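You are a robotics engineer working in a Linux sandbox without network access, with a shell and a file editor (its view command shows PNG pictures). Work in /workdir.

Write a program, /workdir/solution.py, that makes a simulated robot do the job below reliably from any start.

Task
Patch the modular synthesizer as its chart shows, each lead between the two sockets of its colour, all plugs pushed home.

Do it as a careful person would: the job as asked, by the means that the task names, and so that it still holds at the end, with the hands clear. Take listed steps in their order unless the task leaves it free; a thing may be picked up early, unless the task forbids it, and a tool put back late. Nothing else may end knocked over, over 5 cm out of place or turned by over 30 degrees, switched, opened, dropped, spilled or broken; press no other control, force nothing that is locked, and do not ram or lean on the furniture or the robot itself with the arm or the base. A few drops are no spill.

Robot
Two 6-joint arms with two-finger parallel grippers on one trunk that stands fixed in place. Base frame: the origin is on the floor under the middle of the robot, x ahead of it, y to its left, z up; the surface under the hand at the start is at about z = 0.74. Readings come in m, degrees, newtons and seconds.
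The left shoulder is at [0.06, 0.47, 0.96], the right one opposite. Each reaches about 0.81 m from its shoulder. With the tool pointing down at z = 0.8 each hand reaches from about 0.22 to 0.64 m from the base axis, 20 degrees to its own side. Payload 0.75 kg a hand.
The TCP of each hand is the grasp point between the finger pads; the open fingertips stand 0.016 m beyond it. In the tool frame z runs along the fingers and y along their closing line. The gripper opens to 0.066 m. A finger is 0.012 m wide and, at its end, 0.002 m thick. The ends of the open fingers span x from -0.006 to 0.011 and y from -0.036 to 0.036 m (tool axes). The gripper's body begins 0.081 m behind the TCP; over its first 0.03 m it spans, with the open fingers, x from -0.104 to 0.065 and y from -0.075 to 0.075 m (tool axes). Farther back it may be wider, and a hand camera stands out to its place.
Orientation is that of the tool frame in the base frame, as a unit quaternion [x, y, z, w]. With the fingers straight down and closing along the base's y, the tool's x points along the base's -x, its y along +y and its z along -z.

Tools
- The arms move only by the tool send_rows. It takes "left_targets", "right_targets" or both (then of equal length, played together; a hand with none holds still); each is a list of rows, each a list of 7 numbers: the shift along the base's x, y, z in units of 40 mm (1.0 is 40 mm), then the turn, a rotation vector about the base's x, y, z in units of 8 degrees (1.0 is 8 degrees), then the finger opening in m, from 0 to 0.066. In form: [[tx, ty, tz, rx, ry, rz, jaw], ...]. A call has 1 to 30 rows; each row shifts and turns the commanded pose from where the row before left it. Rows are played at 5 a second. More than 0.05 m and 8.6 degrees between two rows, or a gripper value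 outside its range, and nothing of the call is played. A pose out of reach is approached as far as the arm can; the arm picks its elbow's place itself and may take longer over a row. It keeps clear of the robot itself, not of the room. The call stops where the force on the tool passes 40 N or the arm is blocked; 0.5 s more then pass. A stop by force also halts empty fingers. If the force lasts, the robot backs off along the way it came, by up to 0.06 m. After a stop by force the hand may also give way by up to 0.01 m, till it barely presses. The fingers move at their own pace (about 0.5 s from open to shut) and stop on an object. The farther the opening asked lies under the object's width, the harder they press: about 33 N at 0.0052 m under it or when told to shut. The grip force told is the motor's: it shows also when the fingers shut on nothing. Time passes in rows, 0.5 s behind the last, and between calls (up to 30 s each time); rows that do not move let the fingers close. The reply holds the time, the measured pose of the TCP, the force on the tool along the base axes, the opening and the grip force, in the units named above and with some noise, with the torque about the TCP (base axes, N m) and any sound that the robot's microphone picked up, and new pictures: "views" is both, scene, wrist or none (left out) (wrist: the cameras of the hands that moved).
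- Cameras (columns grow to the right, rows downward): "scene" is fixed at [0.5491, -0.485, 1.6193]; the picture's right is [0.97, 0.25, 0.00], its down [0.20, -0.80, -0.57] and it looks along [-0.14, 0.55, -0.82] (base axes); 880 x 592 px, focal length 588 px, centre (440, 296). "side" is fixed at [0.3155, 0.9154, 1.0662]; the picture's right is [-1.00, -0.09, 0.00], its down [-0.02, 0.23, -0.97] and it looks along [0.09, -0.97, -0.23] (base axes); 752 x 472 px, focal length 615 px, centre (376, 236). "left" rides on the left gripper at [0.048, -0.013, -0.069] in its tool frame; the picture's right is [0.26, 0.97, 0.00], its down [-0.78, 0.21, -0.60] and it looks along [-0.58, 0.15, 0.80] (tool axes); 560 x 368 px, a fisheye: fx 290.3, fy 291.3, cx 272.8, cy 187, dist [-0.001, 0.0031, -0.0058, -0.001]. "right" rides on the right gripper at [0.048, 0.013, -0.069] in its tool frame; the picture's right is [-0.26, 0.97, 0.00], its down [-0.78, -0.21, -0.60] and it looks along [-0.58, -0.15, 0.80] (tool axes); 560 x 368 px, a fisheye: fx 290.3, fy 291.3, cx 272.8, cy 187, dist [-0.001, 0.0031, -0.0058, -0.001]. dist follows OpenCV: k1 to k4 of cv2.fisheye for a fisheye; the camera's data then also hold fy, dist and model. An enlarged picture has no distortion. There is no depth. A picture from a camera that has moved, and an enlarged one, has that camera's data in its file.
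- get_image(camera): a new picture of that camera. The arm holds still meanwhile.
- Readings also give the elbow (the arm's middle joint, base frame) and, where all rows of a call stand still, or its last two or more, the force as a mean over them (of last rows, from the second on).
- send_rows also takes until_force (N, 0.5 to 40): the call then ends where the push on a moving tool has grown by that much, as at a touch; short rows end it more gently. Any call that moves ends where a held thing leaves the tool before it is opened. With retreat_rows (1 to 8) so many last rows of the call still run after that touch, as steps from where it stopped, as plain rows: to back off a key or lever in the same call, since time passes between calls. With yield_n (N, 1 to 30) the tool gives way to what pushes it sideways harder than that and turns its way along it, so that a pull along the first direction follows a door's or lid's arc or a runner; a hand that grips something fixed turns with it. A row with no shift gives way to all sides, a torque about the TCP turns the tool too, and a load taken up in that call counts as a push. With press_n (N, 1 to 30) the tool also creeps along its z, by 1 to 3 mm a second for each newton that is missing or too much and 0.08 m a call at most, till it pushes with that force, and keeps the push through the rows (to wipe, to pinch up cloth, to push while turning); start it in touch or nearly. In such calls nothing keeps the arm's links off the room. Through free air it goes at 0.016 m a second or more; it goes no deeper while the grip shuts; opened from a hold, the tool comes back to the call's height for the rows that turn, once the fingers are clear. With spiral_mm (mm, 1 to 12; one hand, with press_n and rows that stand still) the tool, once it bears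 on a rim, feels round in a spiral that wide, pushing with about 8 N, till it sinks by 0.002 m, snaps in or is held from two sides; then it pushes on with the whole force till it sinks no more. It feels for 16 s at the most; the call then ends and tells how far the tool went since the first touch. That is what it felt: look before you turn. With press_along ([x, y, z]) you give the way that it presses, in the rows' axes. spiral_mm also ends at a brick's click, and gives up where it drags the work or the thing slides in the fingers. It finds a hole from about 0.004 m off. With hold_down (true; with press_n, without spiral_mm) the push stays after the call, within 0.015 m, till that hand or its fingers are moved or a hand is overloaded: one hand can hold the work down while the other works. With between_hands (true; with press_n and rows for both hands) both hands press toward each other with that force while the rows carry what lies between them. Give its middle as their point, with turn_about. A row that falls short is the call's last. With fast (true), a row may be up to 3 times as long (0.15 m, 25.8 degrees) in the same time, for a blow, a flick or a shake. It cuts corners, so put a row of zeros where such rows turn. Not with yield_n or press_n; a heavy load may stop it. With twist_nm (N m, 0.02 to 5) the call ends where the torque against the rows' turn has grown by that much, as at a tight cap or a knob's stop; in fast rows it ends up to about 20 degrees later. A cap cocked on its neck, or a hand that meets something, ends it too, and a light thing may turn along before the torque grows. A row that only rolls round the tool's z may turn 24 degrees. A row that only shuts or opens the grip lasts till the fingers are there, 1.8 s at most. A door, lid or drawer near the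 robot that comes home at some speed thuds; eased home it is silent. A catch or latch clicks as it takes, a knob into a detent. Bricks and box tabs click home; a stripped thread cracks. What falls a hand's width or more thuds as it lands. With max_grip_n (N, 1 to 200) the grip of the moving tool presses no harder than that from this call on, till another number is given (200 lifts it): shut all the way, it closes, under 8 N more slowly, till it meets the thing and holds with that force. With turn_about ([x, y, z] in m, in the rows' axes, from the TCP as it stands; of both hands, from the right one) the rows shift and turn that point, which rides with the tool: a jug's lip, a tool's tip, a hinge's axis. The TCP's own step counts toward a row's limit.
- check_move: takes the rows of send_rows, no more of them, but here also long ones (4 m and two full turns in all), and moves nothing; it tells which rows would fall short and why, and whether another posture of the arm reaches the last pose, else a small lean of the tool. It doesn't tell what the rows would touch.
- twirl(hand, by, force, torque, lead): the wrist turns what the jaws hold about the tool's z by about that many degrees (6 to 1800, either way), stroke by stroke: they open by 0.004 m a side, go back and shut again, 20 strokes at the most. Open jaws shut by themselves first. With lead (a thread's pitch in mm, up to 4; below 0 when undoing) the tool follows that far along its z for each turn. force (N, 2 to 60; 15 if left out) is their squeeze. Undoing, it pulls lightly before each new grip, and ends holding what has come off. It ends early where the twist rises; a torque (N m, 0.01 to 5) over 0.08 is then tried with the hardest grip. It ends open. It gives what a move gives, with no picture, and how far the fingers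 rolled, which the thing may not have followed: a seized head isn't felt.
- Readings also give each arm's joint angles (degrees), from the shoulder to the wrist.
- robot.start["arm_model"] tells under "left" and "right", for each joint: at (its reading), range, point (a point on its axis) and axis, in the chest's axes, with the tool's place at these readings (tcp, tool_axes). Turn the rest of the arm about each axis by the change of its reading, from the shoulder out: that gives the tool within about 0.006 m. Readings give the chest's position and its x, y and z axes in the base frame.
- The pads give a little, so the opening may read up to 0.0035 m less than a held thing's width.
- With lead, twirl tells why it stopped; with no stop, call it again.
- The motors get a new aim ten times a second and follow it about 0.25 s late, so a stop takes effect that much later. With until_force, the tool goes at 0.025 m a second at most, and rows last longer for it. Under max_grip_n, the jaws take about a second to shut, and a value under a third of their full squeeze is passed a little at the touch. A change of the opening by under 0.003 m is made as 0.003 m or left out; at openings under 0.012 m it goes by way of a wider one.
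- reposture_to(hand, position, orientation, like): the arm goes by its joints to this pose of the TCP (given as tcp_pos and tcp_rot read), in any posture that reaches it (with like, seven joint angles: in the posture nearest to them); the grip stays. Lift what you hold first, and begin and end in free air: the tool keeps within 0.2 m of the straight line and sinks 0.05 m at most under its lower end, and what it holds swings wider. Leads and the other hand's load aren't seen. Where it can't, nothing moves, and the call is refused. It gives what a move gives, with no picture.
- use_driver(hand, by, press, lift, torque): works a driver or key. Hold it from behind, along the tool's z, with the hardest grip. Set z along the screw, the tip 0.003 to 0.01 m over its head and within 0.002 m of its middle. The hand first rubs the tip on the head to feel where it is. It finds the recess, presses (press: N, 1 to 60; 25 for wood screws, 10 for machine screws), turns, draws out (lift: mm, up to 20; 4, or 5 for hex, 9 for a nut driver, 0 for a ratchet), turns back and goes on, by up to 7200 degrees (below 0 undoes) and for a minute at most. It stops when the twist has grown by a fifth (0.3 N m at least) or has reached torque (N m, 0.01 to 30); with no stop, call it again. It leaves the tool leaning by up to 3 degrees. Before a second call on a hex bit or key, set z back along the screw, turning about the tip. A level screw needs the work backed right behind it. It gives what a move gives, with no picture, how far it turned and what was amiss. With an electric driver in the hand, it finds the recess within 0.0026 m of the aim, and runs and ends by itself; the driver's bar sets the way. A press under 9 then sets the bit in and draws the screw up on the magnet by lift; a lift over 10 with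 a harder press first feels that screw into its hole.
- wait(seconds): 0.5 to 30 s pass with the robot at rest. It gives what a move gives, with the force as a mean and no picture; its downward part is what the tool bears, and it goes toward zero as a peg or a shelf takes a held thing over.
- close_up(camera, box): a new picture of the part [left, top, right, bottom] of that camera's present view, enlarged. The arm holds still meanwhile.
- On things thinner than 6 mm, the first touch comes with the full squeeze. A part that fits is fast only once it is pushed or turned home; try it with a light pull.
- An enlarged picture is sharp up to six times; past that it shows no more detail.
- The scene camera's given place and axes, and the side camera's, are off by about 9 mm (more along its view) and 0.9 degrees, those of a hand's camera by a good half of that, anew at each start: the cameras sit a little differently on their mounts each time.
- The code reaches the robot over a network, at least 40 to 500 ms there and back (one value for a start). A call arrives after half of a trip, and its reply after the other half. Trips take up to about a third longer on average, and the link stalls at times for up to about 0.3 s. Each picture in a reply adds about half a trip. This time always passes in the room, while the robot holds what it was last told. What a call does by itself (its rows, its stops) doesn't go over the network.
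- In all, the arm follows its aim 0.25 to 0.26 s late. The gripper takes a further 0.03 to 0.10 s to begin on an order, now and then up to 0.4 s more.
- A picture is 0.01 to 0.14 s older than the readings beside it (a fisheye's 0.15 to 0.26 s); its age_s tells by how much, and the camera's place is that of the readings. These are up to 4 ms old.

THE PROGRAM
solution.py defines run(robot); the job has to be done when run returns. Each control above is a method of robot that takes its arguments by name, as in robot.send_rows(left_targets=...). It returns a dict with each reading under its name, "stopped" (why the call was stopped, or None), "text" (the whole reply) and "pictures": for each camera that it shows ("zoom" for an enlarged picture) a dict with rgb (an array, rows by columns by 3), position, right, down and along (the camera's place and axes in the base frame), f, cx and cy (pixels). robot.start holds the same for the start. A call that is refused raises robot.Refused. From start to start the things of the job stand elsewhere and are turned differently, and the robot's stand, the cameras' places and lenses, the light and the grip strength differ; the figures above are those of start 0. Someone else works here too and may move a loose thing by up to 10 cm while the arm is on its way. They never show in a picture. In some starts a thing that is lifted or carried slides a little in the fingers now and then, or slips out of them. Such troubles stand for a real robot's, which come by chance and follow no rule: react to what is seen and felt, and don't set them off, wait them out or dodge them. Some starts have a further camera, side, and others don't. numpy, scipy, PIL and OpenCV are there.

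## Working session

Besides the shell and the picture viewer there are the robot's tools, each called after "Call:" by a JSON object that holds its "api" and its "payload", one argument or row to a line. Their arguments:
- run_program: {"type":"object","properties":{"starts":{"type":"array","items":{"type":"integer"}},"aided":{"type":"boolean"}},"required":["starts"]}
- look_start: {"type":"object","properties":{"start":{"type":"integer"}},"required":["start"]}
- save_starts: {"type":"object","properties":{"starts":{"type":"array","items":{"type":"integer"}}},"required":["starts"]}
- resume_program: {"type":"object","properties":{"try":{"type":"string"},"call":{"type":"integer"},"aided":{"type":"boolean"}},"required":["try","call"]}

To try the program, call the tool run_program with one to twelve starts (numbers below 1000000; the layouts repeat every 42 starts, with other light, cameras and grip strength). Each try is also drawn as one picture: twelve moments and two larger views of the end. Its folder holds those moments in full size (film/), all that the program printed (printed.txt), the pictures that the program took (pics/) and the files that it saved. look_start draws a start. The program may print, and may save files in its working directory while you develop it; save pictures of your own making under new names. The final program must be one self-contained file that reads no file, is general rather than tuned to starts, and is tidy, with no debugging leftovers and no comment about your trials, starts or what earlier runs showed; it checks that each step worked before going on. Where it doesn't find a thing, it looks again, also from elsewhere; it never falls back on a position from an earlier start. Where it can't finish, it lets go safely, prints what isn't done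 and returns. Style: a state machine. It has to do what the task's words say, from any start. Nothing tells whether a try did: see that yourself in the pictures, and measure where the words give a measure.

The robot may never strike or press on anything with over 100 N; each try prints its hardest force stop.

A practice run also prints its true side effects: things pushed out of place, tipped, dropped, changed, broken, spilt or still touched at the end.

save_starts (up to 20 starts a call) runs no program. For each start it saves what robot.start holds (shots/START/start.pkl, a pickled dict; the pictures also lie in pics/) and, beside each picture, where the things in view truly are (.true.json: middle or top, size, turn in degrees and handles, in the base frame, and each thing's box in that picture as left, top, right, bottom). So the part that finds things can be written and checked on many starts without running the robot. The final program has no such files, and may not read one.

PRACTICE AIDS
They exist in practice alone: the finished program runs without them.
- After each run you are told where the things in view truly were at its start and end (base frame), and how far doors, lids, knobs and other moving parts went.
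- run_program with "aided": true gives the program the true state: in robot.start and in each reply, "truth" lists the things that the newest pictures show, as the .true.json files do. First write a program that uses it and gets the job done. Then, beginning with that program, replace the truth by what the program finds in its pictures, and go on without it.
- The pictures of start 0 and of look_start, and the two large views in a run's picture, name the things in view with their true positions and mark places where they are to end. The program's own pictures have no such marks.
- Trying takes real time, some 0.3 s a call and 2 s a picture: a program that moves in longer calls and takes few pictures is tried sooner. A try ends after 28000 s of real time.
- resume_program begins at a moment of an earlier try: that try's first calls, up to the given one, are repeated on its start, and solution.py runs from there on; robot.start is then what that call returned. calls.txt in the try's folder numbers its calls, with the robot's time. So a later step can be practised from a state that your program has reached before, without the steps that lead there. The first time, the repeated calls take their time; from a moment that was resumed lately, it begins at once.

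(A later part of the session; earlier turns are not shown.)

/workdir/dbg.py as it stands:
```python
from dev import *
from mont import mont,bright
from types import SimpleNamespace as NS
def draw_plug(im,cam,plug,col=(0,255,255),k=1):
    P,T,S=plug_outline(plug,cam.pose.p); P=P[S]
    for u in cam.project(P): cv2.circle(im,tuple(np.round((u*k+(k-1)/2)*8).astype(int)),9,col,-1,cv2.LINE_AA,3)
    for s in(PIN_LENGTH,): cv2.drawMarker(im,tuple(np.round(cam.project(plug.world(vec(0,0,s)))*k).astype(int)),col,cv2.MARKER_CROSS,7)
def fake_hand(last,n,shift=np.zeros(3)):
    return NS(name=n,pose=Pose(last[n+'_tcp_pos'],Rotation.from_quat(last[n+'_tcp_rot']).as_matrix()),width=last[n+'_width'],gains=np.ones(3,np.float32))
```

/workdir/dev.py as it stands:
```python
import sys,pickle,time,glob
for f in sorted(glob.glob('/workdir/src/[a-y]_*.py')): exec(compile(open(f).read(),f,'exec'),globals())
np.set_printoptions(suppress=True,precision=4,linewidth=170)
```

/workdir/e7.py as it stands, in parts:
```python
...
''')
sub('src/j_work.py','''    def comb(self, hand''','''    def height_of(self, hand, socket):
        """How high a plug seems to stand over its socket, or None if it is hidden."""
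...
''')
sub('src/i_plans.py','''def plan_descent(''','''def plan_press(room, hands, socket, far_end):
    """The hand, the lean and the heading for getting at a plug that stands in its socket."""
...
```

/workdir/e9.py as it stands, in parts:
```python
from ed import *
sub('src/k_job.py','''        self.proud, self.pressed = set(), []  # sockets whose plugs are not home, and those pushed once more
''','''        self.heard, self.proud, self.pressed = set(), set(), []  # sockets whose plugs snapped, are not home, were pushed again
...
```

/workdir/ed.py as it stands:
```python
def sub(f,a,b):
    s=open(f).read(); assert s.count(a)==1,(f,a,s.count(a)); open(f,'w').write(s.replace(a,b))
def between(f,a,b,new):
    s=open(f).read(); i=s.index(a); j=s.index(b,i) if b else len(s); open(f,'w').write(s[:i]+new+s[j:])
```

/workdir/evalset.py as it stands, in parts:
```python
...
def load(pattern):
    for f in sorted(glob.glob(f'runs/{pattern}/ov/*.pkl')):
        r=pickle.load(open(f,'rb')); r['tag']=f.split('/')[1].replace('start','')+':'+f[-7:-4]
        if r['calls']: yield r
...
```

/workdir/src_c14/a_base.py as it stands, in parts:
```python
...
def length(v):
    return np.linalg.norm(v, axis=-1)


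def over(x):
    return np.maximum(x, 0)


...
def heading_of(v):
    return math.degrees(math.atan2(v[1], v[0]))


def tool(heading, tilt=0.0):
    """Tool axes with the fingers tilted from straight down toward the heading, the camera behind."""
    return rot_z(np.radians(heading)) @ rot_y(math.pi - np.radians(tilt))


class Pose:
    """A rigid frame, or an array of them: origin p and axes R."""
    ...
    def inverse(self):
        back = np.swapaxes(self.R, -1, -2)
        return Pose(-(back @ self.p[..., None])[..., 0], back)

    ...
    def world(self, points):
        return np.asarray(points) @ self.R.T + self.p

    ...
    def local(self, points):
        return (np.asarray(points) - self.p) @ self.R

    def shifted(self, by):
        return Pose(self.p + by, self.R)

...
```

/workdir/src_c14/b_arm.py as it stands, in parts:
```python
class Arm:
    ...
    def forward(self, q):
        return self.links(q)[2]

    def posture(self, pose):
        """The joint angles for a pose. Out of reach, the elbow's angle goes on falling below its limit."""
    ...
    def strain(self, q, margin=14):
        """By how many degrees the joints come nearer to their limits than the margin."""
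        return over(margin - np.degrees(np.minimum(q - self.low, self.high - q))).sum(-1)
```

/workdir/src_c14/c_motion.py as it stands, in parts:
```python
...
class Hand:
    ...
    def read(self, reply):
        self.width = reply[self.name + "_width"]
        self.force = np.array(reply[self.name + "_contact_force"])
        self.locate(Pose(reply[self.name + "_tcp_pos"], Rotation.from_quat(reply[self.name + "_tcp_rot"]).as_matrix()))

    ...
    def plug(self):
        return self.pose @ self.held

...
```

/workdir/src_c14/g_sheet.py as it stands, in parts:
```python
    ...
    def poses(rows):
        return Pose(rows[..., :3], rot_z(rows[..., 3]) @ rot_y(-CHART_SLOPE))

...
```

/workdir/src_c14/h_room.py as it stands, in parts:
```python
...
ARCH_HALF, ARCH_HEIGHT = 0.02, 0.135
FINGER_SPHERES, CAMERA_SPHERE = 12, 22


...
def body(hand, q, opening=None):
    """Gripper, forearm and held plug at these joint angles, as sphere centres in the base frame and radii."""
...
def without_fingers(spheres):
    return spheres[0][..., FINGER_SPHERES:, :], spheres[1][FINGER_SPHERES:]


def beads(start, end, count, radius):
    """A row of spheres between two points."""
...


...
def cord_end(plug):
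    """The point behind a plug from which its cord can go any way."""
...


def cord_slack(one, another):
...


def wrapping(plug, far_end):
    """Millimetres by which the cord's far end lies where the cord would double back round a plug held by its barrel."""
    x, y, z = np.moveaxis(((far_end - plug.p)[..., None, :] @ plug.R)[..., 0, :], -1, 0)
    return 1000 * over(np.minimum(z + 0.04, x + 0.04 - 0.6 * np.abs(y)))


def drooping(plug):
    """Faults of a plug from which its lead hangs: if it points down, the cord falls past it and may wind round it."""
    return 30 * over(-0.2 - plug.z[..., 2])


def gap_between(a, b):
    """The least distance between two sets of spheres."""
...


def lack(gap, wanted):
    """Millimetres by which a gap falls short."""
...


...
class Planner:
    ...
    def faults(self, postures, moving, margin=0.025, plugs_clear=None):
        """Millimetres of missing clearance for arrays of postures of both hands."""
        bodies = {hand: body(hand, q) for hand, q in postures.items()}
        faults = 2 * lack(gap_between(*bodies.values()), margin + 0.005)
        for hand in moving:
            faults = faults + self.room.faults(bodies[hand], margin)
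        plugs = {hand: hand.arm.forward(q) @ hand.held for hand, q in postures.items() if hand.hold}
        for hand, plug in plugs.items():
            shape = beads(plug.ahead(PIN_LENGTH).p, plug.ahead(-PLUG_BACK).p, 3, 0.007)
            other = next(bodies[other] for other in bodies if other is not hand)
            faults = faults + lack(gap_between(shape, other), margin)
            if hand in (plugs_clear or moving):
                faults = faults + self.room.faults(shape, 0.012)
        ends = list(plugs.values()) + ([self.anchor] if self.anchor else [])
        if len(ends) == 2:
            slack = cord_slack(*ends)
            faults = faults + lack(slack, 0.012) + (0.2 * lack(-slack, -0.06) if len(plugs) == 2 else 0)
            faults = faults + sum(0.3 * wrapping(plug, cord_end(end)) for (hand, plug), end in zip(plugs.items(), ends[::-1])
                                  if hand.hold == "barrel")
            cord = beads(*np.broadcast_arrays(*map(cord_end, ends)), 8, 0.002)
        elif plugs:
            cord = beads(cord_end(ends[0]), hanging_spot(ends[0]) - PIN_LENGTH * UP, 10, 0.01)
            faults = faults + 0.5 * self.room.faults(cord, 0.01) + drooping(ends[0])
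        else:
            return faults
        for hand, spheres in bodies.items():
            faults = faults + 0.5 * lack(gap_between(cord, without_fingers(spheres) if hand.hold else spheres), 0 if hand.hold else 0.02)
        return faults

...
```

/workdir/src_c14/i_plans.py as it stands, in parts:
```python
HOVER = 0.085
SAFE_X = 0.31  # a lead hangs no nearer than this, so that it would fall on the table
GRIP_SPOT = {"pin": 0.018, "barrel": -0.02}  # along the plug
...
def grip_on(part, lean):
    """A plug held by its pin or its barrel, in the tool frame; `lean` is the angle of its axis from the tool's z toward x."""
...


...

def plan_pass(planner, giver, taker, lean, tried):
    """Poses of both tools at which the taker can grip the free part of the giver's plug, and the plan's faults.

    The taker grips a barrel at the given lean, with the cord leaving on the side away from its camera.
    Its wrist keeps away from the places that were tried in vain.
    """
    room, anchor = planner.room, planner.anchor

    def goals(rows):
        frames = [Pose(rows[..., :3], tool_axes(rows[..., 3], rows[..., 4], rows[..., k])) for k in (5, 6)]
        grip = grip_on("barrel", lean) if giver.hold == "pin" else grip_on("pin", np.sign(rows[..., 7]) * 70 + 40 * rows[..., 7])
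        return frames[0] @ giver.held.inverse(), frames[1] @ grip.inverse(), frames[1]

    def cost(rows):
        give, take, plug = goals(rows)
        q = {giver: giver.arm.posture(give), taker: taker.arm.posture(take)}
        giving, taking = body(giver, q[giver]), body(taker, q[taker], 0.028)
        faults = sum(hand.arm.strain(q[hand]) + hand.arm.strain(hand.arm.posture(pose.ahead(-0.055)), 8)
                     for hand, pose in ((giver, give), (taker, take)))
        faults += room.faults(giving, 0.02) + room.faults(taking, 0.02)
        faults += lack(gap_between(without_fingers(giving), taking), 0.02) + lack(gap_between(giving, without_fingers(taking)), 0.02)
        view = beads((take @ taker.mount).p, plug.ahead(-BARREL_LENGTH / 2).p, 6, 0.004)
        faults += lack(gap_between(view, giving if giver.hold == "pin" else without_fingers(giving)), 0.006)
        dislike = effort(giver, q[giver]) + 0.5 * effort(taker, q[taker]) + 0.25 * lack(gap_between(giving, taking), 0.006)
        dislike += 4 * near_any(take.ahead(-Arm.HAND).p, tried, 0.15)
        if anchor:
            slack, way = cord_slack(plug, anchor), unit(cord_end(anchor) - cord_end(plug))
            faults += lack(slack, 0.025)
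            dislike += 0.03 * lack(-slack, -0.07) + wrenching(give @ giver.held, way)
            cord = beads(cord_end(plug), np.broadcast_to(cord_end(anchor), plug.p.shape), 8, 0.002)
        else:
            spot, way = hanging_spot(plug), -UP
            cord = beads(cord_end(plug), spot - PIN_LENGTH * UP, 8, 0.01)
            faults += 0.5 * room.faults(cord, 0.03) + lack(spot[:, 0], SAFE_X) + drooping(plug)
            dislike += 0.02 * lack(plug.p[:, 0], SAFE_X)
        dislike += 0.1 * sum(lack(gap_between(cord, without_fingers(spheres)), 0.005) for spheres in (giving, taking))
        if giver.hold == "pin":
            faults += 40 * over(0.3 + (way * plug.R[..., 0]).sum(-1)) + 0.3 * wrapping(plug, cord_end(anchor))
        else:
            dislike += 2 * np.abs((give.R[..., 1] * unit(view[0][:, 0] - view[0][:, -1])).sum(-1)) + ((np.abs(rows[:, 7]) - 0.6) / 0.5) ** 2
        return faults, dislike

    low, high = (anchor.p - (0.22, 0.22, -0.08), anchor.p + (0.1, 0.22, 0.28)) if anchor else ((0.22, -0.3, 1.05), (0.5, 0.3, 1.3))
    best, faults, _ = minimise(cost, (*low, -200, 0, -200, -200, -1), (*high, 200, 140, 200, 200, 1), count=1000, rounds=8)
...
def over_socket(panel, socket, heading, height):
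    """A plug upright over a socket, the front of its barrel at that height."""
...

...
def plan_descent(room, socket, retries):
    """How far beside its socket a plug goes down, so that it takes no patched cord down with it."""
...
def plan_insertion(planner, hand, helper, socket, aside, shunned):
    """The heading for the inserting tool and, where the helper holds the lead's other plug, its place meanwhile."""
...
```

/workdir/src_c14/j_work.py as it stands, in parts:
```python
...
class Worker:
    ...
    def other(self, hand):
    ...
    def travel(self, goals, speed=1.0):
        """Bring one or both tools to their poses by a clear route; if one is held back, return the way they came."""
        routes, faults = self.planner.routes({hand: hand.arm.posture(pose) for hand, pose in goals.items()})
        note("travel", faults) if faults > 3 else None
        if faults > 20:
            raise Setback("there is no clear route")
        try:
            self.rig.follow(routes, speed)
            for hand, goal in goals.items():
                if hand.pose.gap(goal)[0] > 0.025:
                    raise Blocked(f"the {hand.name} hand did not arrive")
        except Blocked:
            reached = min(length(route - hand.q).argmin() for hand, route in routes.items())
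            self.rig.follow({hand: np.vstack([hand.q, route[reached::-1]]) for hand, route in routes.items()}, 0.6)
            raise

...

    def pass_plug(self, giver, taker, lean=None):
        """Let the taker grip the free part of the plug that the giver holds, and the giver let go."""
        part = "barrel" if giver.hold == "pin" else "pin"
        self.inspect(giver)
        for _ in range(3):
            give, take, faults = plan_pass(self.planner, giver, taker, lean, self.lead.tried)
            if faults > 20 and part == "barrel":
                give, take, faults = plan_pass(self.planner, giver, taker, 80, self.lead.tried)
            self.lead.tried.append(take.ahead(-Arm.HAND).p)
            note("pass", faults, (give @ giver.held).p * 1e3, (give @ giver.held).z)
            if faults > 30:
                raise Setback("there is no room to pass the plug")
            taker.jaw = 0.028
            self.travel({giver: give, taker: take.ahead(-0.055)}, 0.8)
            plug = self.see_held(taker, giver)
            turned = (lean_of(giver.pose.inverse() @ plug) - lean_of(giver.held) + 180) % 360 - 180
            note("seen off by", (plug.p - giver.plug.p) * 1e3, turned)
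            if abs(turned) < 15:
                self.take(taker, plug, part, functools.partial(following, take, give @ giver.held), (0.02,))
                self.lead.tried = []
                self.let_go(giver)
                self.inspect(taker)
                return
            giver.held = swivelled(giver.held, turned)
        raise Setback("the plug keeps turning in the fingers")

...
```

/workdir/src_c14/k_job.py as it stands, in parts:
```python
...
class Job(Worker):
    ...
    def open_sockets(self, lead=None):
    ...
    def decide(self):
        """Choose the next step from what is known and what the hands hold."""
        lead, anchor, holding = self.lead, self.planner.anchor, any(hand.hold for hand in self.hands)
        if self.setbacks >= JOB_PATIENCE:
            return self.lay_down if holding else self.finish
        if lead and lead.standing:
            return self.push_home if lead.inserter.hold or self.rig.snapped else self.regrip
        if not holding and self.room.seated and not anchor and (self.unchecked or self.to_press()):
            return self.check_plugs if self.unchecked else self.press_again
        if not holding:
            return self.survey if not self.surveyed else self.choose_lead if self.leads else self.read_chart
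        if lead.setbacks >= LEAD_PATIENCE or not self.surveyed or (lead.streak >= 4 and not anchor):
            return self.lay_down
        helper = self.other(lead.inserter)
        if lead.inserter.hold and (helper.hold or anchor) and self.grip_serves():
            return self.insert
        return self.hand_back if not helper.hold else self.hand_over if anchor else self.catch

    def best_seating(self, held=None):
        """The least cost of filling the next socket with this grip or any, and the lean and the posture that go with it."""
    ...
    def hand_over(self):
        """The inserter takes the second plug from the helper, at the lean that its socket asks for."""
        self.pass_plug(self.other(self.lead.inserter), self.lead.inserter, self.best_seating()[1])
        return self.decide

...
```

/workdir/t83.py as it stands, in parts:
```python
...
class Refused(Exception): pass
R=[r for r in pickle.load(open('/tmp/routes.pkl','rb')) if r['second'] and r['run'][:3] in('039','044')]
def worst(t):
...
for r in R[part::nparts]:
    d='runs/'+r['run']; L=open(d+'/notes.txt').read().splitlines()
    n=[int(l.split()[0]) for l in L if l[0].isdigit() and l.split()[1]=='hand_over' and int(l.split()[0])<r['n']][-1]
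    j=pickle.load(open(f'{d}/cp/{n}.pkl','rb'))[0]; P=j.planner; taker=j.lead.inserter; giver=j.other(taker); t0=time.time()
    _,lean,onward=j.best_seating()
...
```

```bash
cd /workdir; cat > /tmp/e1.py <<'EOF'
from ed import *
between('src/h_room.py','def wrapping(','def drooping(','''def wrapping(hand_pose, plug, far_end, back):
    """Millimetres by which a held plug's cord would wind round the gripper on its way to the far end.

    That end may cross from one side of the fingers to the other only opposite the camera, and so far back at most.
    """
    x, y, _ = np.moveaxis(((far_end - plug.p)[..., None, :] @ plug.R)[..., 0, :], -1, 0)
    beyond = np.maximum(x + 0.04, ((hand_pose.p - far_end) * hand_pose.z).sum(-1) - back)
    return 1000 * over(beyond - 0.6 * np.abs(y))


''')
sub('src/h_room.py','''        plugs = {hand: hand.arm.forward(q) @ hand.held for hand, q in postures.items() if hand.hold}
''','''        poses = {hand: hand.arm.forward(q) for hand, q in postures.items() if hand.hold}
        plugs = {hand: pose @ hand.held for hand, pose in poses.items()}
''')
sub('src/h_room.py','''            faults = faults + sum(0.3 * wrapping(plug, cord_end(end)) for (hand, plug), end in zip(plugs.items(), ends[::-1])
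                                  if hand.hold == "barrel")
''','''            for (hand, plug), end in zip(plugs.items(), ends[::-1]):
                if hand.hold == "barrel" and hand.held.z[2] > 0.6:
                    faults = faults + 0.3 * wrapping(poses[hand], plug, cord_end(end), ANCHOR_BACK if self.anchor else 0.135)
''')
sub('src/h_room.py','FINGER_SPHERES, CAMERA_SPHERE = 12, 22\n','ANCHOR_BACK = 0.065  # a cord from a seated plug hooks on the gripper\'s body if it passes farther behind the fingertips\nFINGER_SPHERES, CAMERA_SPHERE = 12, 22\n')
sub('src/i_plans.py','def plan_pass(planner, giver, taker, lean, tried):','def plan_pass(planner, giver, taker, lean, onward, tried):')
sub('src/i_plans.py','''    The taker grips a barrel at the given lean, with the cord leaving on the side away from its camera.
    Its wrist keeps away from the places that were tried in vain.
''','''    The taker grips a barrel at the given lean, with the cord leaving on the side away from its camera, there and on
    the way to the posture that it goes on to. Its wrist keeps away from the places that were tried in vain.
''')
sub('src/i_plans.py','''            faults += 40 * over(0.3 + (way * plug.R[..., 0]).sum(-1)) + 0.3 * wrapping(plug, cord_end(anchor))
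''','''            faults += 40 * over(0.3 + (way * plug.R[..., 0]).sum(-1))
            carrying = taker.arm.forward(q[taker] + np.linspace(0, 0.85, 7)[:, None, None] * (onward - q[taker]))
            carried = carrying @ grip_on("barrel", lean)
            winding = wrapping(carrying, carried, cord_end(anchor), ANCHOR_BACK - 0.015)
            dislike += W1 * length(onward - q[taker]) + W2 * winding.max(0) + 0.3 * winding[0] + W3 * lack(cord_slack(carried, anchor), 0.02).max(0)
''')
sub('src/i_plans.py','HOVER = 0.085\n','W1, W2, W3 = 1.0, 0.15, 0.05\nHOVER = 0.085\n')
sub('src/j_work.py','def pass_plug(self, giver, taker, lean=None):','def pass_plug(self, giver, taker, lean=None, onward=None):')
sub('src/j_work.py','taker, lean, self.lead.tried)','taker, lean, onward, self.lead.tried)')
sub('src/j_work.py','taker, 80, self.lead.tried)','taker, 80, onward, self.lead.tried)')
sub('src/k_job.py','self.lead.inserter, self.best_seating()[1])','self.lead.inserter, *self.best_seating()[1:])')
sub('src/j_work.py','route[reached::-1]]','route[max(reached - 1, 0)::-1]]')
EOF
python3 /tmp/e1.py; cat ed.py; cat devlog.py | head -60; (python3 t83.py 0 2 > /tmp/new0.txt 2>&1 & python3 t83.py 1 2 > /tmp/new1.txt 2>&1; wait); cat /tmp/new?.txt | sort -k5,5n
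```

```text
def sub(f,a,b):
    s=open(f).read(); assert s.count(a)==1,(f,a,s.count(a)); open(f,'w').write(s.replace(a,b))
def between(f,a,b,new):
    s=open(f).read(); i=s.index(a); j=s.index(b,i) if b else len(s); open(f,'w').write(s[:i]+new+s[j:])
"dev only: logs every plug fit with an overlay"
import dev, os, copy
from dbg import *
LOG=[]; N=[0]; T0=time.time()
def snapshot(s):
    h=s.hand; return dict(cam=copy.copy(s.camera),hand=NS(name=h.name,pose=h.pose,width=h.width,gains=h.gains,hold=h.hold))
_init=Sight.__init__
def init(s,camera,hand,colour,other=None,floor=0.0):
    _init(s,camera,hand,colour,other,floor); N[0]+=1; s.n=N[0]; s.depth=0; s.im=bright(camera.rgb[:,:,::-1]).copy(); s.colour=colour
    os.makedirs('ov',exist_ok=True); s.rec=snapshot(s)|dict(colour=colour,calls=[],n=s.n,floor=floor,other=other and NS(pose=other.pose,width=other.width)); flush(s)
def flush(s):
    cv2.imwrite(f'ov/{s.n:03d}.jpg',s.im); pickle.dump(s.rec,open(f'ov/{s.n:03d}.pkl','wb'))
Sight.__init__=init
def wrap(name):
    f=getattr(Sight,name)
    def g(s,*a,**k):
        s.depth+=1
        try: r=f(s,*a,**k)
        finally: s.depth-=1
        if s.depth==0:
            s.rec['calls'].append((name,a,k,r))
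            if a and isinstance(a[0],Pose): draw_plug(s.im,s.camera,a[0],(255,120,0))
            for p,m in (r if isinstance(r,list) else [r]): draw_plug(s.im,s.camera,p,(0,255,255) if m>0.3 else (0,0,255))
            cv2.putText(s.im,f'{s.hand.name} {name} '+('' if isinstance(r,list) else f'{r[1]:.2f}'),(5,16+20*len(s.rec['calls'])),0,0.6,(0,255,255),1); flush(s)
        return r
    setattr(Sight,name,g)
for n in('find','settle','lying'): wrap(n)
def peek(s,tag,cams=('scene','side')):
    N[0]+=1; r=s.rig.robot; ims=[]
    for c,box in(('scene',[180,40,740,560]),('side',[130,0,620,440])):
        if c in r.start['pictures'] and c in cams: ims.append(bright(r.close_up(camera=c,box=box)['pictures']['zoom']['rgb'][:,:,::-1],0.6))
    for k,im in enumerate(ims):
        im=im.copy(); cv2.putText(im,tag,(5,36),0,0.6,(0,255,255),1); os.makedirs('pk',exist_ok=True); cv2.imwrite(f'pk/{N[0]:03d}{"ab"[k]}.jpg',im)
Job.peek=peek

import atexit,glob
class Tap:
    "counts and logs the calls"
    def __init__(s,robot,n=0): s._r=robot; s.n=n; s.start=robot.start; s.Refused=robot.Refused; s.log=[]; atexit.register(s.dump)
    def dump(s): pickle.dump(s.log,open('log.pkl','wb'))
    def __getattr__(s,name):
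        f=getattr(s._r,name)
        def g(**k):
            r=f(**k); s.n+=1; s.log.append((s.n,name,k,{a:b for a,b in r.items() if a!='pictures'})); return r
        return g

def checkpoint(j,tag=''):
    r=j.rig.robot; j.rig.robot=None; os.makedirs('cp',exist_ok=True)
    pickle.dump((j,N[0],'side' in r.start['pictures'],tag,CHANCE.bit_generator.state),open(f'cp/{r.n}.pkl','wb')); j.rig.robot=r
def restore(robot,run,n):
    j,N[0],side,tag,CHANCE.bit_generator.state=pickle.load(open(sorted(glob.glob(f'/workdir/runs/{run}*/cp/{n}.pkl'))[-1],'rb'))
    j.rig.robot=Tap(robot,n); j.rig.robot.start=dict(pictures={'scene':0}|({'side':0} if side else {})); CUR[:]=[j]
    j.proud=set(j.proud); j.heard=getattr(j,'heard',set(j.room.seated)); j.pressed=getattr(j,'pressed',[]); j.unchecked=getattr(j,'unchecked',False)
    return j,getattr(j,OPT.get('state') or tag)
CUR=[]; OPT=dict(peek=(),stop=None)
def fmt(v):
    if isinstance(v,np.ndarray): return '['+' '.join(f'{a:.0f}' if abs(a)>=100 else f'{a:.2f}' if np.abs(v).max()<=1.3 else f'{a:.1f}' for a in v.ravel())+']'
    return f'{v:.1f}' if isinstance(v,(float,np.floating)) else str(v)
def log(line):
    with open('notes.txt','a') as f: f.write(line+'\n')
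044_start64 white  right was -999 now  999 | pass  0.0 route  0.0 (2.1) ins  0.0 route  9.6 (2.6) slack  12 low  21 at [381 134 958] 7s
044_start66 white  right was -999 now  999 | pass  0.0 route  0.0 (1.9) ins  0.0 route  9.9 (2.5) slack  11 low  12 at [370 115 1002] 7s
039_start60 white  right was -153 now  125 | pass  0.0 route  0.0 (2.5) ins  0.0 route  5.0 (3.1) slack  12 low  16 at [365 28.8 1021] 7s
044_start70 orange right was -127 now  999 | pass  0.0 route  0.0 (2.7) ins  0.0 route  0.0 (1.6) slack  32 low  48 at [204 -4.6 926] 5s
044_start68 blue   right was -114 now  999 | pass  0.0 route  0.0 (2.0) ins  0.0 route  0.0 (1.8) slack  16 low  25 at [385 15.4 1008] 6s
039_start58 blue   left  was -111 now   86 | pass  0.0 route  0.0 (2.3) ins  0.0 route  0.0 (1.6) slack  26 low  26 at [294 -63.8 999] 6s
044_start69 white  left  was -111 now  -18 | pass  0.0 route  2.1 (1.6) ins  0.0 route  0.0 (1.7) slack  47 low 999 at [455 11.8 976] 1s
044_start68 white  right was -108 now  137 | pass  0.0 route  0.0 (2.5) ins  0.0 route  5.6 (2.7) slack  12 low  21 at [346 25.9 1014] 7s
039_start54 purple left  was -106 now  -47 | pass  0.0 route  0.0 (1.6) ins  0.0 route  2.8 (1.5) slack  48 low  37 at [351 2.7 931] 4s
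039_start62 white  left  was -106 now  -27 | pass  0.0 route  2.1 (1.7) ins  0.0 route  2.2 (1.7) slack  47 low 999 at [463 -35.3 989] 1s
044_start66 purple left  was -106 now  -49 | pass  0.0 route  0.0 (1.5) ins  0.0 route  1.1 (1.5) slack  50 low 999 at [327 -10.8 904] 3s
044_start65 yellow left  was  -97 now  -39 | pass  0.0 route  0.0 (2.7) ins  0.0 route  1.8 (2.2) slack  50 low  26 at [388 125 1019] 4s
044_start67 red    left  was  -95 now   36 | pass  0.0 route  0.0 (2.1) ins  0.0 route  0.0 (1.6) slack  62 low  19 at [298 113 903] 6s
044_start71 white  right was  -90 now  141 | pass  0.0 route  0.0 (2.4) ins  0.0 route  9.1 (2.6) slack  10 low  21 at [370 109 1006] 6s
039_start51 white  left  was  -84 now   37 | pass  0.0 route  0.0 (2.3) ins  0.0 route  0.0 (2.2) slack  28 low 999 at [447 19.6 1059] 4s
044_start65 white  left  was  -83 now  -55 | pass  0.0 route  0.0 (1.9) ins  0.0 route  0.0 (1.9) slack  33 low 999 at [456 36.5 967] 4s
039_start52 white  left  was  -80 now  -35 | pass  0.0 route  0.0 (2.0) ins  0.0 route  0.0 (2.0) slack  45 low 999 at [460 3.0 1006] 4s
039_start56 white  left  was  -80 now  -60 | pass  0.0 route  0.0 (2.2) ins  0.0 route  0.0 (2.1) slack  47 low 999 at [485 61.0 1019] 3s
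039_start58 red    left  was  -79 now    1 | pass  0.0 route  2.8 (1.7) ins  0.0 route  0.0 (1.5) slack  51 low  20 at [365 120 898] 3s
044_start87 red    left  was  -79 now  999 | pass  0.0 route  2.8 (1.3) ins  0.0 route  1.3 (1.4) slack  35 low  24 at [242 52.6 924] 2s
044_start70 white  left  was  -65 now  -23 | pass  0.0 route  0.0 (2.2) ins  0.0 route  0.0 (2.0) slack  47 low 999 at [429 73.4 1016] 4s
044_start71 purple left  was  -64 now  -50 | pass  0.0 route  0.0 (1.8) ins  0.0 route  0.0 (1.6) slack  50 low 999 at [348 -60.2 899] 3s
044_start85 yellow right was  -62 now  999 | pass  0.0 route  0.0 (2.4) ins  0.0 route  0.0 (1.8) slack  12 low  24 at [198 119 924] 6s
039_start59 purple left  was  -61 now  -34 | pass  0.0 route  0.0 (1.3) ins  0.0 route  2.7 (1.3) slack  50 low  40 at [360 26.9 915] 4s
044_start86 yellow left  was  -61 now   34 | pass  0.0 route  0.0 (2.3) ins  0.0 route  0.0 (2.2) slack  20 low  24 at [498 63.8 1015] 6s
044_start84 red    left  was  -46 now   44 | pass  0.0 route  0.0 (2.6) ins  0.0 route  0.0 (1.6) slack  72 low  19 at [301 182 930] 6s
044_start67 yellow left  was  -30 now  999 | pass  0.0 route  0.0 (1.6) ins  0.0 route  0.0 (1.6) slack  43 low  26 at [199 40.2 933] 6s
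039_start56 orange left  was  -19 now  999 | pass  0.0 route  0.0 (2.2) ins  0.0 route  0.0 (1.8) slack  16 low  17 at [471 -1.7 1045] 5s
044_start68 red    left  was    2 now  999 | pass  0.0 route  0.0 (2.1) ins  0.0 route  2.6 (1.1) slack  47 low  24 at [289 61.2 920] 4s
039_start55 purple right was   16 now   23 | pass  0.0 route  0.0 (2.2) ins  0.0 route  0.9 (2.4) slack  12 low  15 at [383 -29.2 1035] 6s
039_start57 red    left  was   23 now   28 | pass  0.0 route  0.9 (1.9) ins  0.0 route  0.0 (1.4) slack  49 low  20 at [359 108 896] 4s
039_start52 pink   right was   36 now   68 | pass  0.1 route  0.0 (1.7) ins  0.0 route  0.0 (2.1) slack  28 low  23 at [560 -47.6 1041] 5s
039_start55 orange left  was   55 now  999 | pass  0.0 route  0.0 (1.9) ins  0.0 route  0.0 (2.1) slack  15 low  18 at [454 -25.4 1073] 5s
039_start57 orange right was   65 now  999 | pass  0.0 route  0.0 (2.8) ins  0.0 route  0.7 (1.6) slack  12 low  21 at [311 -29.8 938] 6s
039_start54 orange right was   75 now   99 | pass  0.0 route  0.0 (1.9) ins  0.0 route  0.0 (1.5) slack  15 low  20 at [326 136 924] 3s
044_start85 blue   left  was   81 now   74 | pass  0.0 route  0.0 (2.9) ins  0.0 route  0.0 (2.3) slack  12 low  22 at [147 -171 961] 6s
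044_start84 pink   right was   86 now   75 | pass  0.5 route  1.2 (2.6) ins  0.0 route  1.4 (1.9) slack  25 low  23 at [489 -96.2 1047] 2s
044_start87 orange right was   96 now   80 | pass  0.0 route  0.0 (2.8) ins  0.0 route  0.0 (1.8) slack  17 low  21 at [302 66.8 1001] 5s
039_start62 purple right was  123 now  999 | pass  0.0 route  2.3 (2.2) ins  0.0 route  0.0 (3.4) slack  26 low  16 at [383 -164 1061] 3s
039_start53 blue   left  was  999 now   98 | pass  0.0 route  1.6 (1.9) ins  0.0 route  0.0 (2.0) slack  26 low  28 at [222 -88.2 1011] 3s
039_start56 blue   left  was  999 now  999 | pass  0.0 route  0.0 (2.2) ins  0.0 route  0.0 (1.8) slack  21 low  28 at [206 17.2 944] 6s
039_start59 orange left  was  999 now   75 | pass  0.0 route  0.0 (2.3) ins  0.0 route  0.0 (1.2) slack  21 low  16 at [281 -126 898] 5s
039_start61 orange left  was  999 now   46 | pass  0.0 route  0.0 (2.5) ins  0.0 route  0.1 (2.0) slack  12 low  16 at [433 -12.5 1026] 5s
044_start67 white  left  was  999 now  999 | pass  0.0 route  0.0 (1.7) ins  0.0 route  0.0 (1.7) slack  47 low 999 at [498 -36.9 1011] 1s
044_start70 blue   left  was  999 now   62 | pass  0.0 route  0.0 (2.5) ins  0.0 route  0.0 (1.8) slack  15 low  23 at [179 -35.0 968] 6s
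044_start86 blue   left  was  999 now  999 | pass  0.0 route  0.0 (2.4) ins  0.0 route  0.2 (1.9) slack  13 low  25 at [214 -83.3 927] 6s
```

```bash
cd /workdir; cat > t84.py <<'EOF'
import pickle,sys,glob,inspect
from devlog import *
class Refused(Exception): pass
R=[r for r in pickle.load(open('/tmp/routes.pkl','rb')) if r['second'] and r['run'] in sys.argv[1:] and r['col']=='white']
def put(h,q): h.q=q; h.pose=h.arm.forward(q)
np.set_printoptions(linewidth=200,precision=0,suppress=True)
for r in R[:1]:
    d='runs/'+r['run']; L=open(d+'/notes.txt').read().splitlines()
    n=[int(l.split()[0]) for l in L if l[0].isdigit() and l.split()[1]=='hand_over' and int(l.split()[0])<r['n']][-1]
    j=pickle.load(open(f'{d}/cp/{n}.pkl','rb'))[0]; P=j.planner; taker=j.lead.inserter; giver=j.other(taker); t0=time.time()
    print(j.room.seated, j.lead.ways, 'anchor',P.anchor.p, 'panel heading',heading_of(j.room.panel.R[:,0]))
    c,lean,onward=j.best_seating(); print(c,lean,np.degrees(onward))
    give,take,f0=plan_pass(P,giver,taker,lean,onward,[]); taker.jaw=0.028
    put(taker,taker.arm.posture(take)); taker.hold,taker.held,taker.width,taker.jaw='barrel',grip_on('barrel',lean),0.0125,0; giver.hold=None
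    put(giver,giver.arm.posture(Pose((0.33,0.33*SIDE[giver.name],1.02),tool(0,5))))
    socket=j.open_sockets()[0]; aside=plan_descent(j.room,socket,0)
    heading,_,f2=plan_insertion(P,taker,giver,socket,aside,[]); print('heading',heading,'socket',j.room.panel.world(SOCKETS[socket])*1e3)
    hover=over_socket(j.room.panel,socket,heading,HOVER).shifted(aside)
    routes,f3=P.routes({taker:taker.arm.posture(hover@taker.held.inverse())})
    q=routes[taker]; poses=taker.arm.forward(q); a=poses@taker.held; e=cord_end(P.anchor)
    B=body(taker,q); cord=beads(*np.broadcast_arrays(cord_end(a),e),8,0.002)
    F=P.faults({taker:q,giver:giver.q},[taker])
    for k in range(21):
        print(np.degrees(q[k]),a[k].p*1e3,'far',a[k].local(e)*1e3,'F %.1f room %.1f slack %.0f wrap %.0f cordbody %.0f strain %.1f'%(F[k],j.room.faults(B,0.025)[k],1e3*cord_slack(a,P.anchor)[k],wrapping(poses,a,e,ANCHOR_BACK)[k],1e3*gap_between(cord,without_fingers(B))[k],taker.arm.strain(q,8)[k]))
EOF
python3 t84.py 044_start64; python3 t84.py 044_start71
```

```text
{(2, 0): 'purple', (3, 2): 'purple', (1, 0): 'white'} {<dev.Hand object at 0x7f9b0ac6b230>: (np.float64(60.13705504638834), ((3, 1), (1, 0))), <dev.Hand object at 0x7f9b09fa0050>: (np.float64(34.46802022293023), ((1, 0), (3, 1)))} anchor [ 1. -0.  1.] panel heading 1.2589815755247453
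4.241541432544461 24.0 [ 32.  38.  61.  24.  81. -93.]
heading 118.75274148046734 socket [ 468. -122.  816.]
[46. 52. 49. 71. 59. 15.] [381. 134. 958.] far [ -55. -108. -175.] F 1.2 room 1.2 slack 33 wrap 0 cordbody 32 strain 0.0
[47. 51. 49. 63. 63.  7.] [360. 125. 949.] far [ -43. -139. -164.] F 0.0 room 0.0 slack 21 wrap 0 cordbody 31 strain 0.0
[48. 49. 49. 56. 65. -0.] [350. 113. 942.] far [ -29. -163. -141.] F 0.1 room 0.1 slack 15 wrap 0 cordbody 30 strain 0.0
[49. 47. 50. 50. 67. -7.] [351. 100. 939.] far [ -14. -177. -110.] F 0.4 room 0.4 slack 13 wrap 0 cordbody 31 strain 0.0
[ 48.  45.  51.  44.  67. -13.] [358.  85. 939.] far [  -1. -181.  -75.] F 0.6 room 0.6 slack 15 wrap 0 cordbody 36 strain 0.0
[ 48.  43.  52.  39.  67. -19.] [370.  71. 942.] far [  10. -175.  -39.] F 0.6 room 0.6 slack 19 wrap 0 cordbody 37 strain 0.0
[ 47.  41.  53.  35.  67. -24.] [386.  55. 947.] far [  16. -161.   -4.] F 0.1 room 0.1 slack 23 wrap 0 cordbody 37 strain 0.0
[ 46.  38.  55.  31.  66. -29.] [404.  39. 954.] far [  18. -140.   27.] F 0.0 room 0.0 slack 26 wrap 0 cordbody 37 strain 0.0
[ 45.  36.  57.  28.  64. -34.] [422.  23. 961.] far [  17. -116.   54.] F 0.0 room 0.0 slack 28 wrap 0 cordbody 37 strain 0.0
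[ 44.  34.  58.  25.  63. -38.] [440.   6. 969.] far [ 12. -89.  76.] F 0.0 room 0.0 slack 27 wrap 0 cordbody 37 strain 0.0
[ 42.  32.  60.  23.  61. -42.] [458. -12. 976.] far [  3. -61.  92.] F 2.3 room 0.3 slack 25 wrap 7 cordbody 37 strain 0.0
[ 41.  31.  62.  22.  60. -47.] [474. -29. 981.] far [ -8. -35. 103.] F 4.5 room 1.3 slack 22 wrap 11 cordbody 37 strain 0.0
[ 39.  30.  63.  20.  59. -51.] [488. -47. 984.] far [-23. -13. 109.] F 7.8 room 1.8 slack 18 wrap 10 cordbody 37 strain 0.0
[ 37.  29.  65.  20.  59. -55.] [500. -64. 985.] far [-39.   5. 110.] F 8.0 room 2.0 slack 15 wrap 0 cordbody 37 strain 0.0
[ 36.  28.  66.  19.  59. -60.] [509. -80. 983.] far [-57.  16. 107.] F 8.9 room 2.3 slack 12 wrap 0 cordbody 37 strain 0.0
[ 34.  28.  66.  19.  60. -64.] [515. -95. 977.] far [-75.  19. 100.] F 9.2 room 2.8 slack 12 wrap 0 cordbody 37 strain 0.0
[ 33.  29.  67.  20.  62. -69.] [ 518. -108.  968.] far [-92.  13.  90.] F 5.9 room 3.6 slack 14 wrap 0 cordbody 37 strain 0.0
[ 31.  30.  66.  21.  65. -75.] [ 516. -120.  955.] far [-106.   -2.   77.] F 6.0 room 5.0 slack 18 wrap 0 cordbody 37 strain 0.0
[ 30.  32.  66.  22.  69. -80.] [ 510. -129.  939.] far [-113.  -27.   61.] F 5.8 room 5.1 slack 23 wrap 0 cordbody 37 strain 0.0
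[ 30.  34.  64.  23.  74. -87.] [ 498. -137.  921.] far [-111.  -60.   41.] F 5.1 room 4.6 slack 30 wrap 0 cordbody 37 strain 0.0
[ 29.  38.  62.  24.  81. -94.] [ 480. -143.  901.] far [-97. -97.  18.] F 5.9 room 5.0 slack 34 wrap 0 cordbody 37 strain 0.0
{(2, 0): 'purple', (3, 2): 'purple', (1, 0): 'white'} {<dev.Hand object at 0x7fde285fb230>: (np.float64(42.72635427078888), ((3, 1), (1, 0))), <dev.Hand object at 0x7fde27920050>: (np.float64(35.42203515971079), ((1, 0), (3, 1)))} anchor [1. 0. 1.] panel heading 3.5247026340489005
4.274040909365049 24.0 [ 35.  42.  54.  24.  84. -91.]
heading 121.01908131299656 socket [458. -88. 816.]
[51. 52. 50. 65. 55. 10.] [344. 158. 933.] far [ -60. -113. -172.] F 1.2 room 1.2 slack 31 wrap 0 cordbody 34 strain 0.0
[51. 49. 49. 58. 55. 10.] [352. 151. 951.] far [ -57. -146. -138.] F 0.5 room 0.5 slack 24 wrap 0 cordbody 36 strain 0.0
[51. 47. 48. 51. 56.  9.] [363. 140. 965.] far [ -48. -167.  -98.] F 0.7 room 0.7 slack 19 wrap 0 cordbody 37 strain 0.0
[50. 45. 48. 44. 57.  7.] [376. 126. 976.] far [ -36. -176.  -55.] F 0.4 room 0.4 slack 16 wrap 0 cordbody 37 strain 0.0
[50. 43. 47. 39. 58.  5.] [392. 109. 985.] far [ -23. -171.  -12.] F 0.0 room 0.0 slack 14 wrap 0 cordbody 37 strain 0.0
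[49. 41. 47. 33. 59.  2.] [408.  91. 991.] far [ -12. -156.   27.] F 0.0 room 0.0 slack 14 wrap 0 cordbody 37 strain 0.0
[48. 40. 47. 28. 61. -2.] [425.  70. 995.] far [  -5. -131.   60.] F 0.0 room 0.0 slack 13 wrap 0 cordbody 37 strain 0.0
[46. 39. 48. 24. 63. -6.] [442.  48. 997.] far [  -4. -100.   86.] F 0.0 room 0.0 slack 13 wrap 0 cordbody 37 strain 0.0
[ 45.  38.  48.  20.  64. -11.] [457.  26. 996.] far [ -9. -67. 103.] F 0.0 room 0.0 slack 14 wrap 0 cordbody 37 strain 0.0
[ 44.  37.  49.  17.  66. -16.] [471.   2. 994.] far [-22. -34. 111.] F 1.0 room 0.8 slack 14 wrap 0 cordbody 37 strain 0.0
[ 42.  36.  49.  15.  68. -22.] [482. -21. 990.] far [-40.  -6. 111.] F 6.0 room 1.5 slack 13 wrap 0 cordbody 37 strain 0.0
[ 41.  36.  50.  13.  70. -28.] [492. -43. 984.] far [-61.  14. 105.] F 8.6 room 2.0 slack 13 wrap 0 cordbody 37 strain 0.0
[ 39.  36.  51.  12.  72. -35.] [499. -63. 977.] far [-85.  26.  94.] F 8.7 room 2.7 slack 12 wrap 0 cordbody 37 strain 0.0
[ 38.  36.  52.  11.  73. -41.] [503. -82. 969.] far [-108.   29.   79.] F 4.5 room 3.3 slack 12 wrap 0 cordbody 37 strain 0.0
[ 37.  36.  53.  11.  75. -48.] [505. -97. 960.] far [-128.   22.   64.] F 3.3 room 3.1 slack 12 wrap 0 cordbody 37 strain 0.0
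[ 36.  36.  53.  11.  77. -55.] [ 505. -110.  950.] far [-142.    8.   49.] F 2.7 room 2.7 slack 12 wrap 0 cordbody 37 strain 0.0
[ 35.  37.  54.  13.  78. -63.] [ 502. -119.  939.] far [-149.  -12.   36.] F 2.2 room 2.2 slack 14 wrap 0 cordbody 37 strain 0.0
[ 34.  38.  55.  14.  80. -70.] [ 497. -123.  929.] far [-149.  -35.   27.] F 2.0 room 2.0 slack 17 wrap 0 cordbody 37 strain 0.0
[ 33.  38.  56.  17.  81. -77.] [ 490. -123.  918.] far [-140.  -59.   21.] F 2.2 room 2.2 slack 21 wrap 0 cordbody 37 strain 0.0
[ 33.  39.  56.  20.  82. -84.] [ 481. -118.  909.] far [-122.  -81.   18.] F 3.0 room 3.0 slack 27 wrap 0 cordbody 37 strain 0.0
[ 33.  41.  57.  24.  83. -91.] [ 470. -109.  901.] far [-97. -98.  18.] F 5.9 room 5.0 slack 34 wrap 0 cordbody 37 strain 0.0
```

```bash
cd /workdir; cat > /tmp/e2.py <<'EOF'
from ed import *
sub('src/i_plans.py','W1, W2, W3 = 1.0, 0.15, 0.05\n','')
sub('src/i_plans.py','''            dislike += W1 * length(onward - q[taker]) + W2 * winding.max(0) + 0.3 * winding[0] + W3 * lack(cord_slack(carried, anchor), 0.02).max(0)
''','''            dislike += length(onward - q[taker]) + 0.05 * lack(cord_slack(carried, anchor), 0.02).max(0)
            dislike += 0.3 * winding[0] + 0.15 * winding.max(0)
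''')
EOF
python3 /tmp/e2.py; cat fake.py; sed -n 60,120p devlog.py; cat t81.py | head -50
```

```text
"offline kinematic check of the planning over many layouts"
import dev,json,sys
from dbg import *
dev.DEV_CHART=[('purple',((2,0),(3,2))),('red',((0,0),(1,1))),('yellow',((0,1),(1,2))),('blue',((0,2),(2,2))),('white',((1,0),(3,1))),('orange',((2,1),(4,2))),('pink',((3,0),(4,1)))]
dev.JOB_PATIENCE=10
OUT=[]
def note(*a):
    if a[0] in('travel','pass','catch','let hang') and a[1]>2: OUT.append(f'{a[0]}:{a[1]:.0f}')
    if a[0]=='insert': OUT.append(f'{a[1][0]}{a[1][1]}@{a[4]:.0f}/{norm(a[7]):.0f}'+(f':{a[2]:.0f}' if a[2]>2 else ''))
    if a[0]=='pick': OUT.append(f'\n   {J.lead.colour} {a[1][0]}{a[2]}>{a[5][0]}'+(f':{a[3]:.0f}' if a[3]>2 else ''))
dev.note=note
class FRig(Rig):
    def play(s,paths):
        for h,p in paths.items():
            st=h.arm.strain(np.array(p),2).max()
            if st>0: OUT.append(f'LIMIT{st:.0f}')
            h.q=p[-1]; h.pose=h.arm.forward(h.q); h.width=h.width if h.hold else h.jaw
    def wait(s,t): pass
    def grip(s,h,o,rows=1): h.jaw=o; h.width=o
    def push_down(s,h,pose,f):
        s.go(h,h.pose.shifted((PANEL_Z-h.plug.p[2])*UP)); s.snapped=True
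class F(Job):
    def __init__(s,n,rng):
        st=pickle.load(open(f'shots/{n%30}/start.pkl','rb')); super().__init__(NS(start=st,Refused=KeyError)); s.rig.__class__=FRig; s.rng=rng
        s.room.panel=Pose((rng.uniform(.35,.51),rng.uniform(-.12,.04),PANEL_Z),rot_z(math.radians(rng.uniform(-9,9))))
        s.plugs={}
        for c,x,side in(('red',-.1,1),('blue',-.03,1),('purple',.05,1),('pink',.15,1),('yellow',-.1,-1),('white',.0,-1),('orange',.1,-1)):
            p=s.room.panel.world(vec(x+rng.uniform(-.04,.04),side*rng.uniform(.2,.28),0)); p[0]=np.clip(p[0],.24,.64); p[2]=.747; ax=compass(-90*side+rng.uniform(-35,35))
            s.plugs[c]=[(plug_pose(p+k*.02*np.cross(UP,ax),ax),.8) for k in(1,-1)]
    def step(s,state):
        try: return state()
        except Setback as e: OUT.append(f'!!{state.__name__}:{e}'); raise
    def calibrate(s): 
        s.park(*s.hands); s.leads=[Lead(*e) for e in dev.DEV_CHART]
        s.room.chart=Pose(s.room.panel.world(vec(s.rng.uniform(.275,.35),s.rng.uniform(-.02,.14),0.02)),rot_z(s.rng.uniform(-.19,.19))@rot_y(-CHART_SLOPE)); s.surveyed=True; return s.choose_lead
    def find_lead(s):
        f=s.plugs[s.lead.colour]; place=f[0][0].p; hand=min(s.hands,key=lambda h:norm(place-h.arm.shoulder)); s.park(s.other(hand)); hand.jaw=OPEN
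        s.travel({hand:plan_view(hand,place,0.28)}); return NS(clutter=lambda p:0*p[...,0]),f
    def jog(s,p,d,a): return plug_pose(p.p+s.rng.normal(size=3)*d,turn(s.rng.normal(size=3)*math.radians(a))@p.z)
    def see(s,hand,guess,reach,*a,**k): return (s.jog(guess,0.015,4) if reach>0.05 else s.jog(guess,0.0005,0.5)),1
    def see_held(s,hand,holder): return s.jog(holder.plug,0.005,2)
    def inspect(s,*a): pass
    def watch(s,hand,plug): return plug
    def take(s,hand,plug,part,*a,**k):
        g=s.rig.grip
        def grip(h,o,rows=1): h.jaw=0; h.width=0.0047 if part=='pin' else 0.0125
        s.rig.grip=grip
        try: super().take(hand,plug,part,*a,**k)
        finally: del s.rig.grip
        hand.held=swivelled(hand.held,s.rng.normal()*2)
    def sight_socket(s,hand,panel,socket): return panel,hand.plug.ahead(PIN_LENGTH).p-panel.world(SOCKETS[socket]),2
    def cord_at_pin(s,h): return False
    def height_of(s,h,k): return 0.0
if __name__=='__main__':
    import io
    for n in range(int(sys.argv[1]),int(sys.argv[2])):
        t=time.time(); J=F(n,np.random.default_rng(n)); OUT.clear()
        with contextlib.redirect_stdout(io.StringIO()): J.run()
        txt=' '.join(OUT)
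        if len(sys.argv)<4: txt=' '.join(l for l in txt.split('\n') if ':' in l or 'LIMIT' in l)
        print(n,np.round(J.room.panel.p[:2],2),len(J.room.seated),f'{time.time()-t:.0f}s',txt,flush=True)
    with open('notes.txt','a') as f: f.write(line+'\n')
def note(*a): log(f'   {N[0]:3d} '+' '.join(map(fmt,a)))
dev.note=note
dev.keep=lambda name,obj: pickle.dump(obj,open(name+'.pkl','wb'))
def step(j,state):
    name=state.__name__; r=j.rig.robot
    if name not in('decide','choose_lead'):
        checkpoint(j,name); log(f'{r.n} {name} {j.lead.colour if j.lead else ""} t={max([l[3].get("clock",0) for l in r.log[-4:]],default=0):.0f} real={time.time()-T0:.0f}')
    if OPT['stop'] and OPT['stop'](j,name): return None
    try: nxt=state()
    except Setback as e:
        log(f'!! {r.n} {name}: {e}'); peek(j,f'{r.n} {name} !'); r.dump(); raise
    if name in OPT['peek']: peek(j,f'{r.n} {name}')
    return nxt
Job.step=step
dev.DEV_CHART=[('purple',((2,0),(3,2))),('red',((0,0),(1,1))),('yellow',((0,1),(1,2))),('blue',((0,2),(2,2))),('white',((1,0),(3,1))),('orange',((2,1),(4,2))),('pink',((3,0),(4,1)))]
dev.JOB_PATIENCE=14
def main(robot,resume=None,**opt):
    OPT.update(opt)
    if resume: j,state=restore(robot,*resume)
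    else: j,state=Job(Tap(robot)),None
    try: j.run(state)
    finally:
        j.rig.robot.dump(); print('seated',len(j.room.seated),'setbacks',j.setbacks)
Lead.lifted=False; Lead.misses=0
import pickle,sys,glob,collections
from devlog import *
class Refused(Exception): pass
C=collections.Counter(); out=[]
for d in sorted(glob.glob('runs/03[2-9]_start*')+glob.glob('runs/044*')):
    try: log=pickle.load(open(d+'/log.pkl','rb')); L=open(d+'/notes.txt').read().splitlines()
    except Exception: continue
    states=[(int(l.split()[0]),l.split()[1],l.split()[2]) for l in L if l[0].isdigit()]
    for n,name,k,r in log:
        h=r.get('heard')
        if h:
            C[str(h)]+=1
            if 'snap'!=h: print(d[5:],n,h,[s for s in states if s[0]<n][-1])
    for i,(n,name,col) in enumerate(states):
        if name=='insert' and states[i-1][1] in('hand_over','catch'):
            try: j=pickle.load(open(f'{d}/cp/{n}.pkl','rb'))[0]
            except Exception as e: continue
            h=j.lead.inserter; o=j.other(h); poses={k:k.pose for k in j.hands}; tr=[]; ev=''
            for e in log:
                if e[0]<=n: continue
                if e[1]!='send_rows': break
                m=len(next(v for k,v in e[2].items() if 'targets' in k))
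                for k in range(m):
                    for hh in j.hands:
                        if hh.name+'_targets' in e[2]:
                            r=np.array(e[2][hh.name+'_targets'][k]); poses[hh]=Pose(poses[hh].p+0.04*r[:3],turn(np.radians(8*r[3:6]))@poses[hh].R)
                    if h.name+'_targets' in e[2]:
                        a,b=poses[h]@h.held,(poses[o]@o.held if o.hold else j.planner.anchor)
                        tr.append((*a.local(cord_end(b))*1e3,cord_slack(a,b)*1e3,*poses[h].local(cord_end(b))*1e3,1e3*gap_between(beads(cord_end(a),cord_end(b),20,0.002),without_fingers(body(h,h.arm.posture(poses[h])))),*a.p*1e3))
                if 'pop' in str(e[3].get('heard')): ev+='pop '
                if e[3]['stopped']: ev+='stop '; break
            if tr: out.append(dict(run=d[5:],n=n,col=col,hand=h.name,second=not o.hold,tr=np.array(tr),ev=ev,lean=lean_of(h.held),q=np.degrees(h.q)))
print(C); pickle.dump(out,open('/tmp/routes.pkl','wb'))
```

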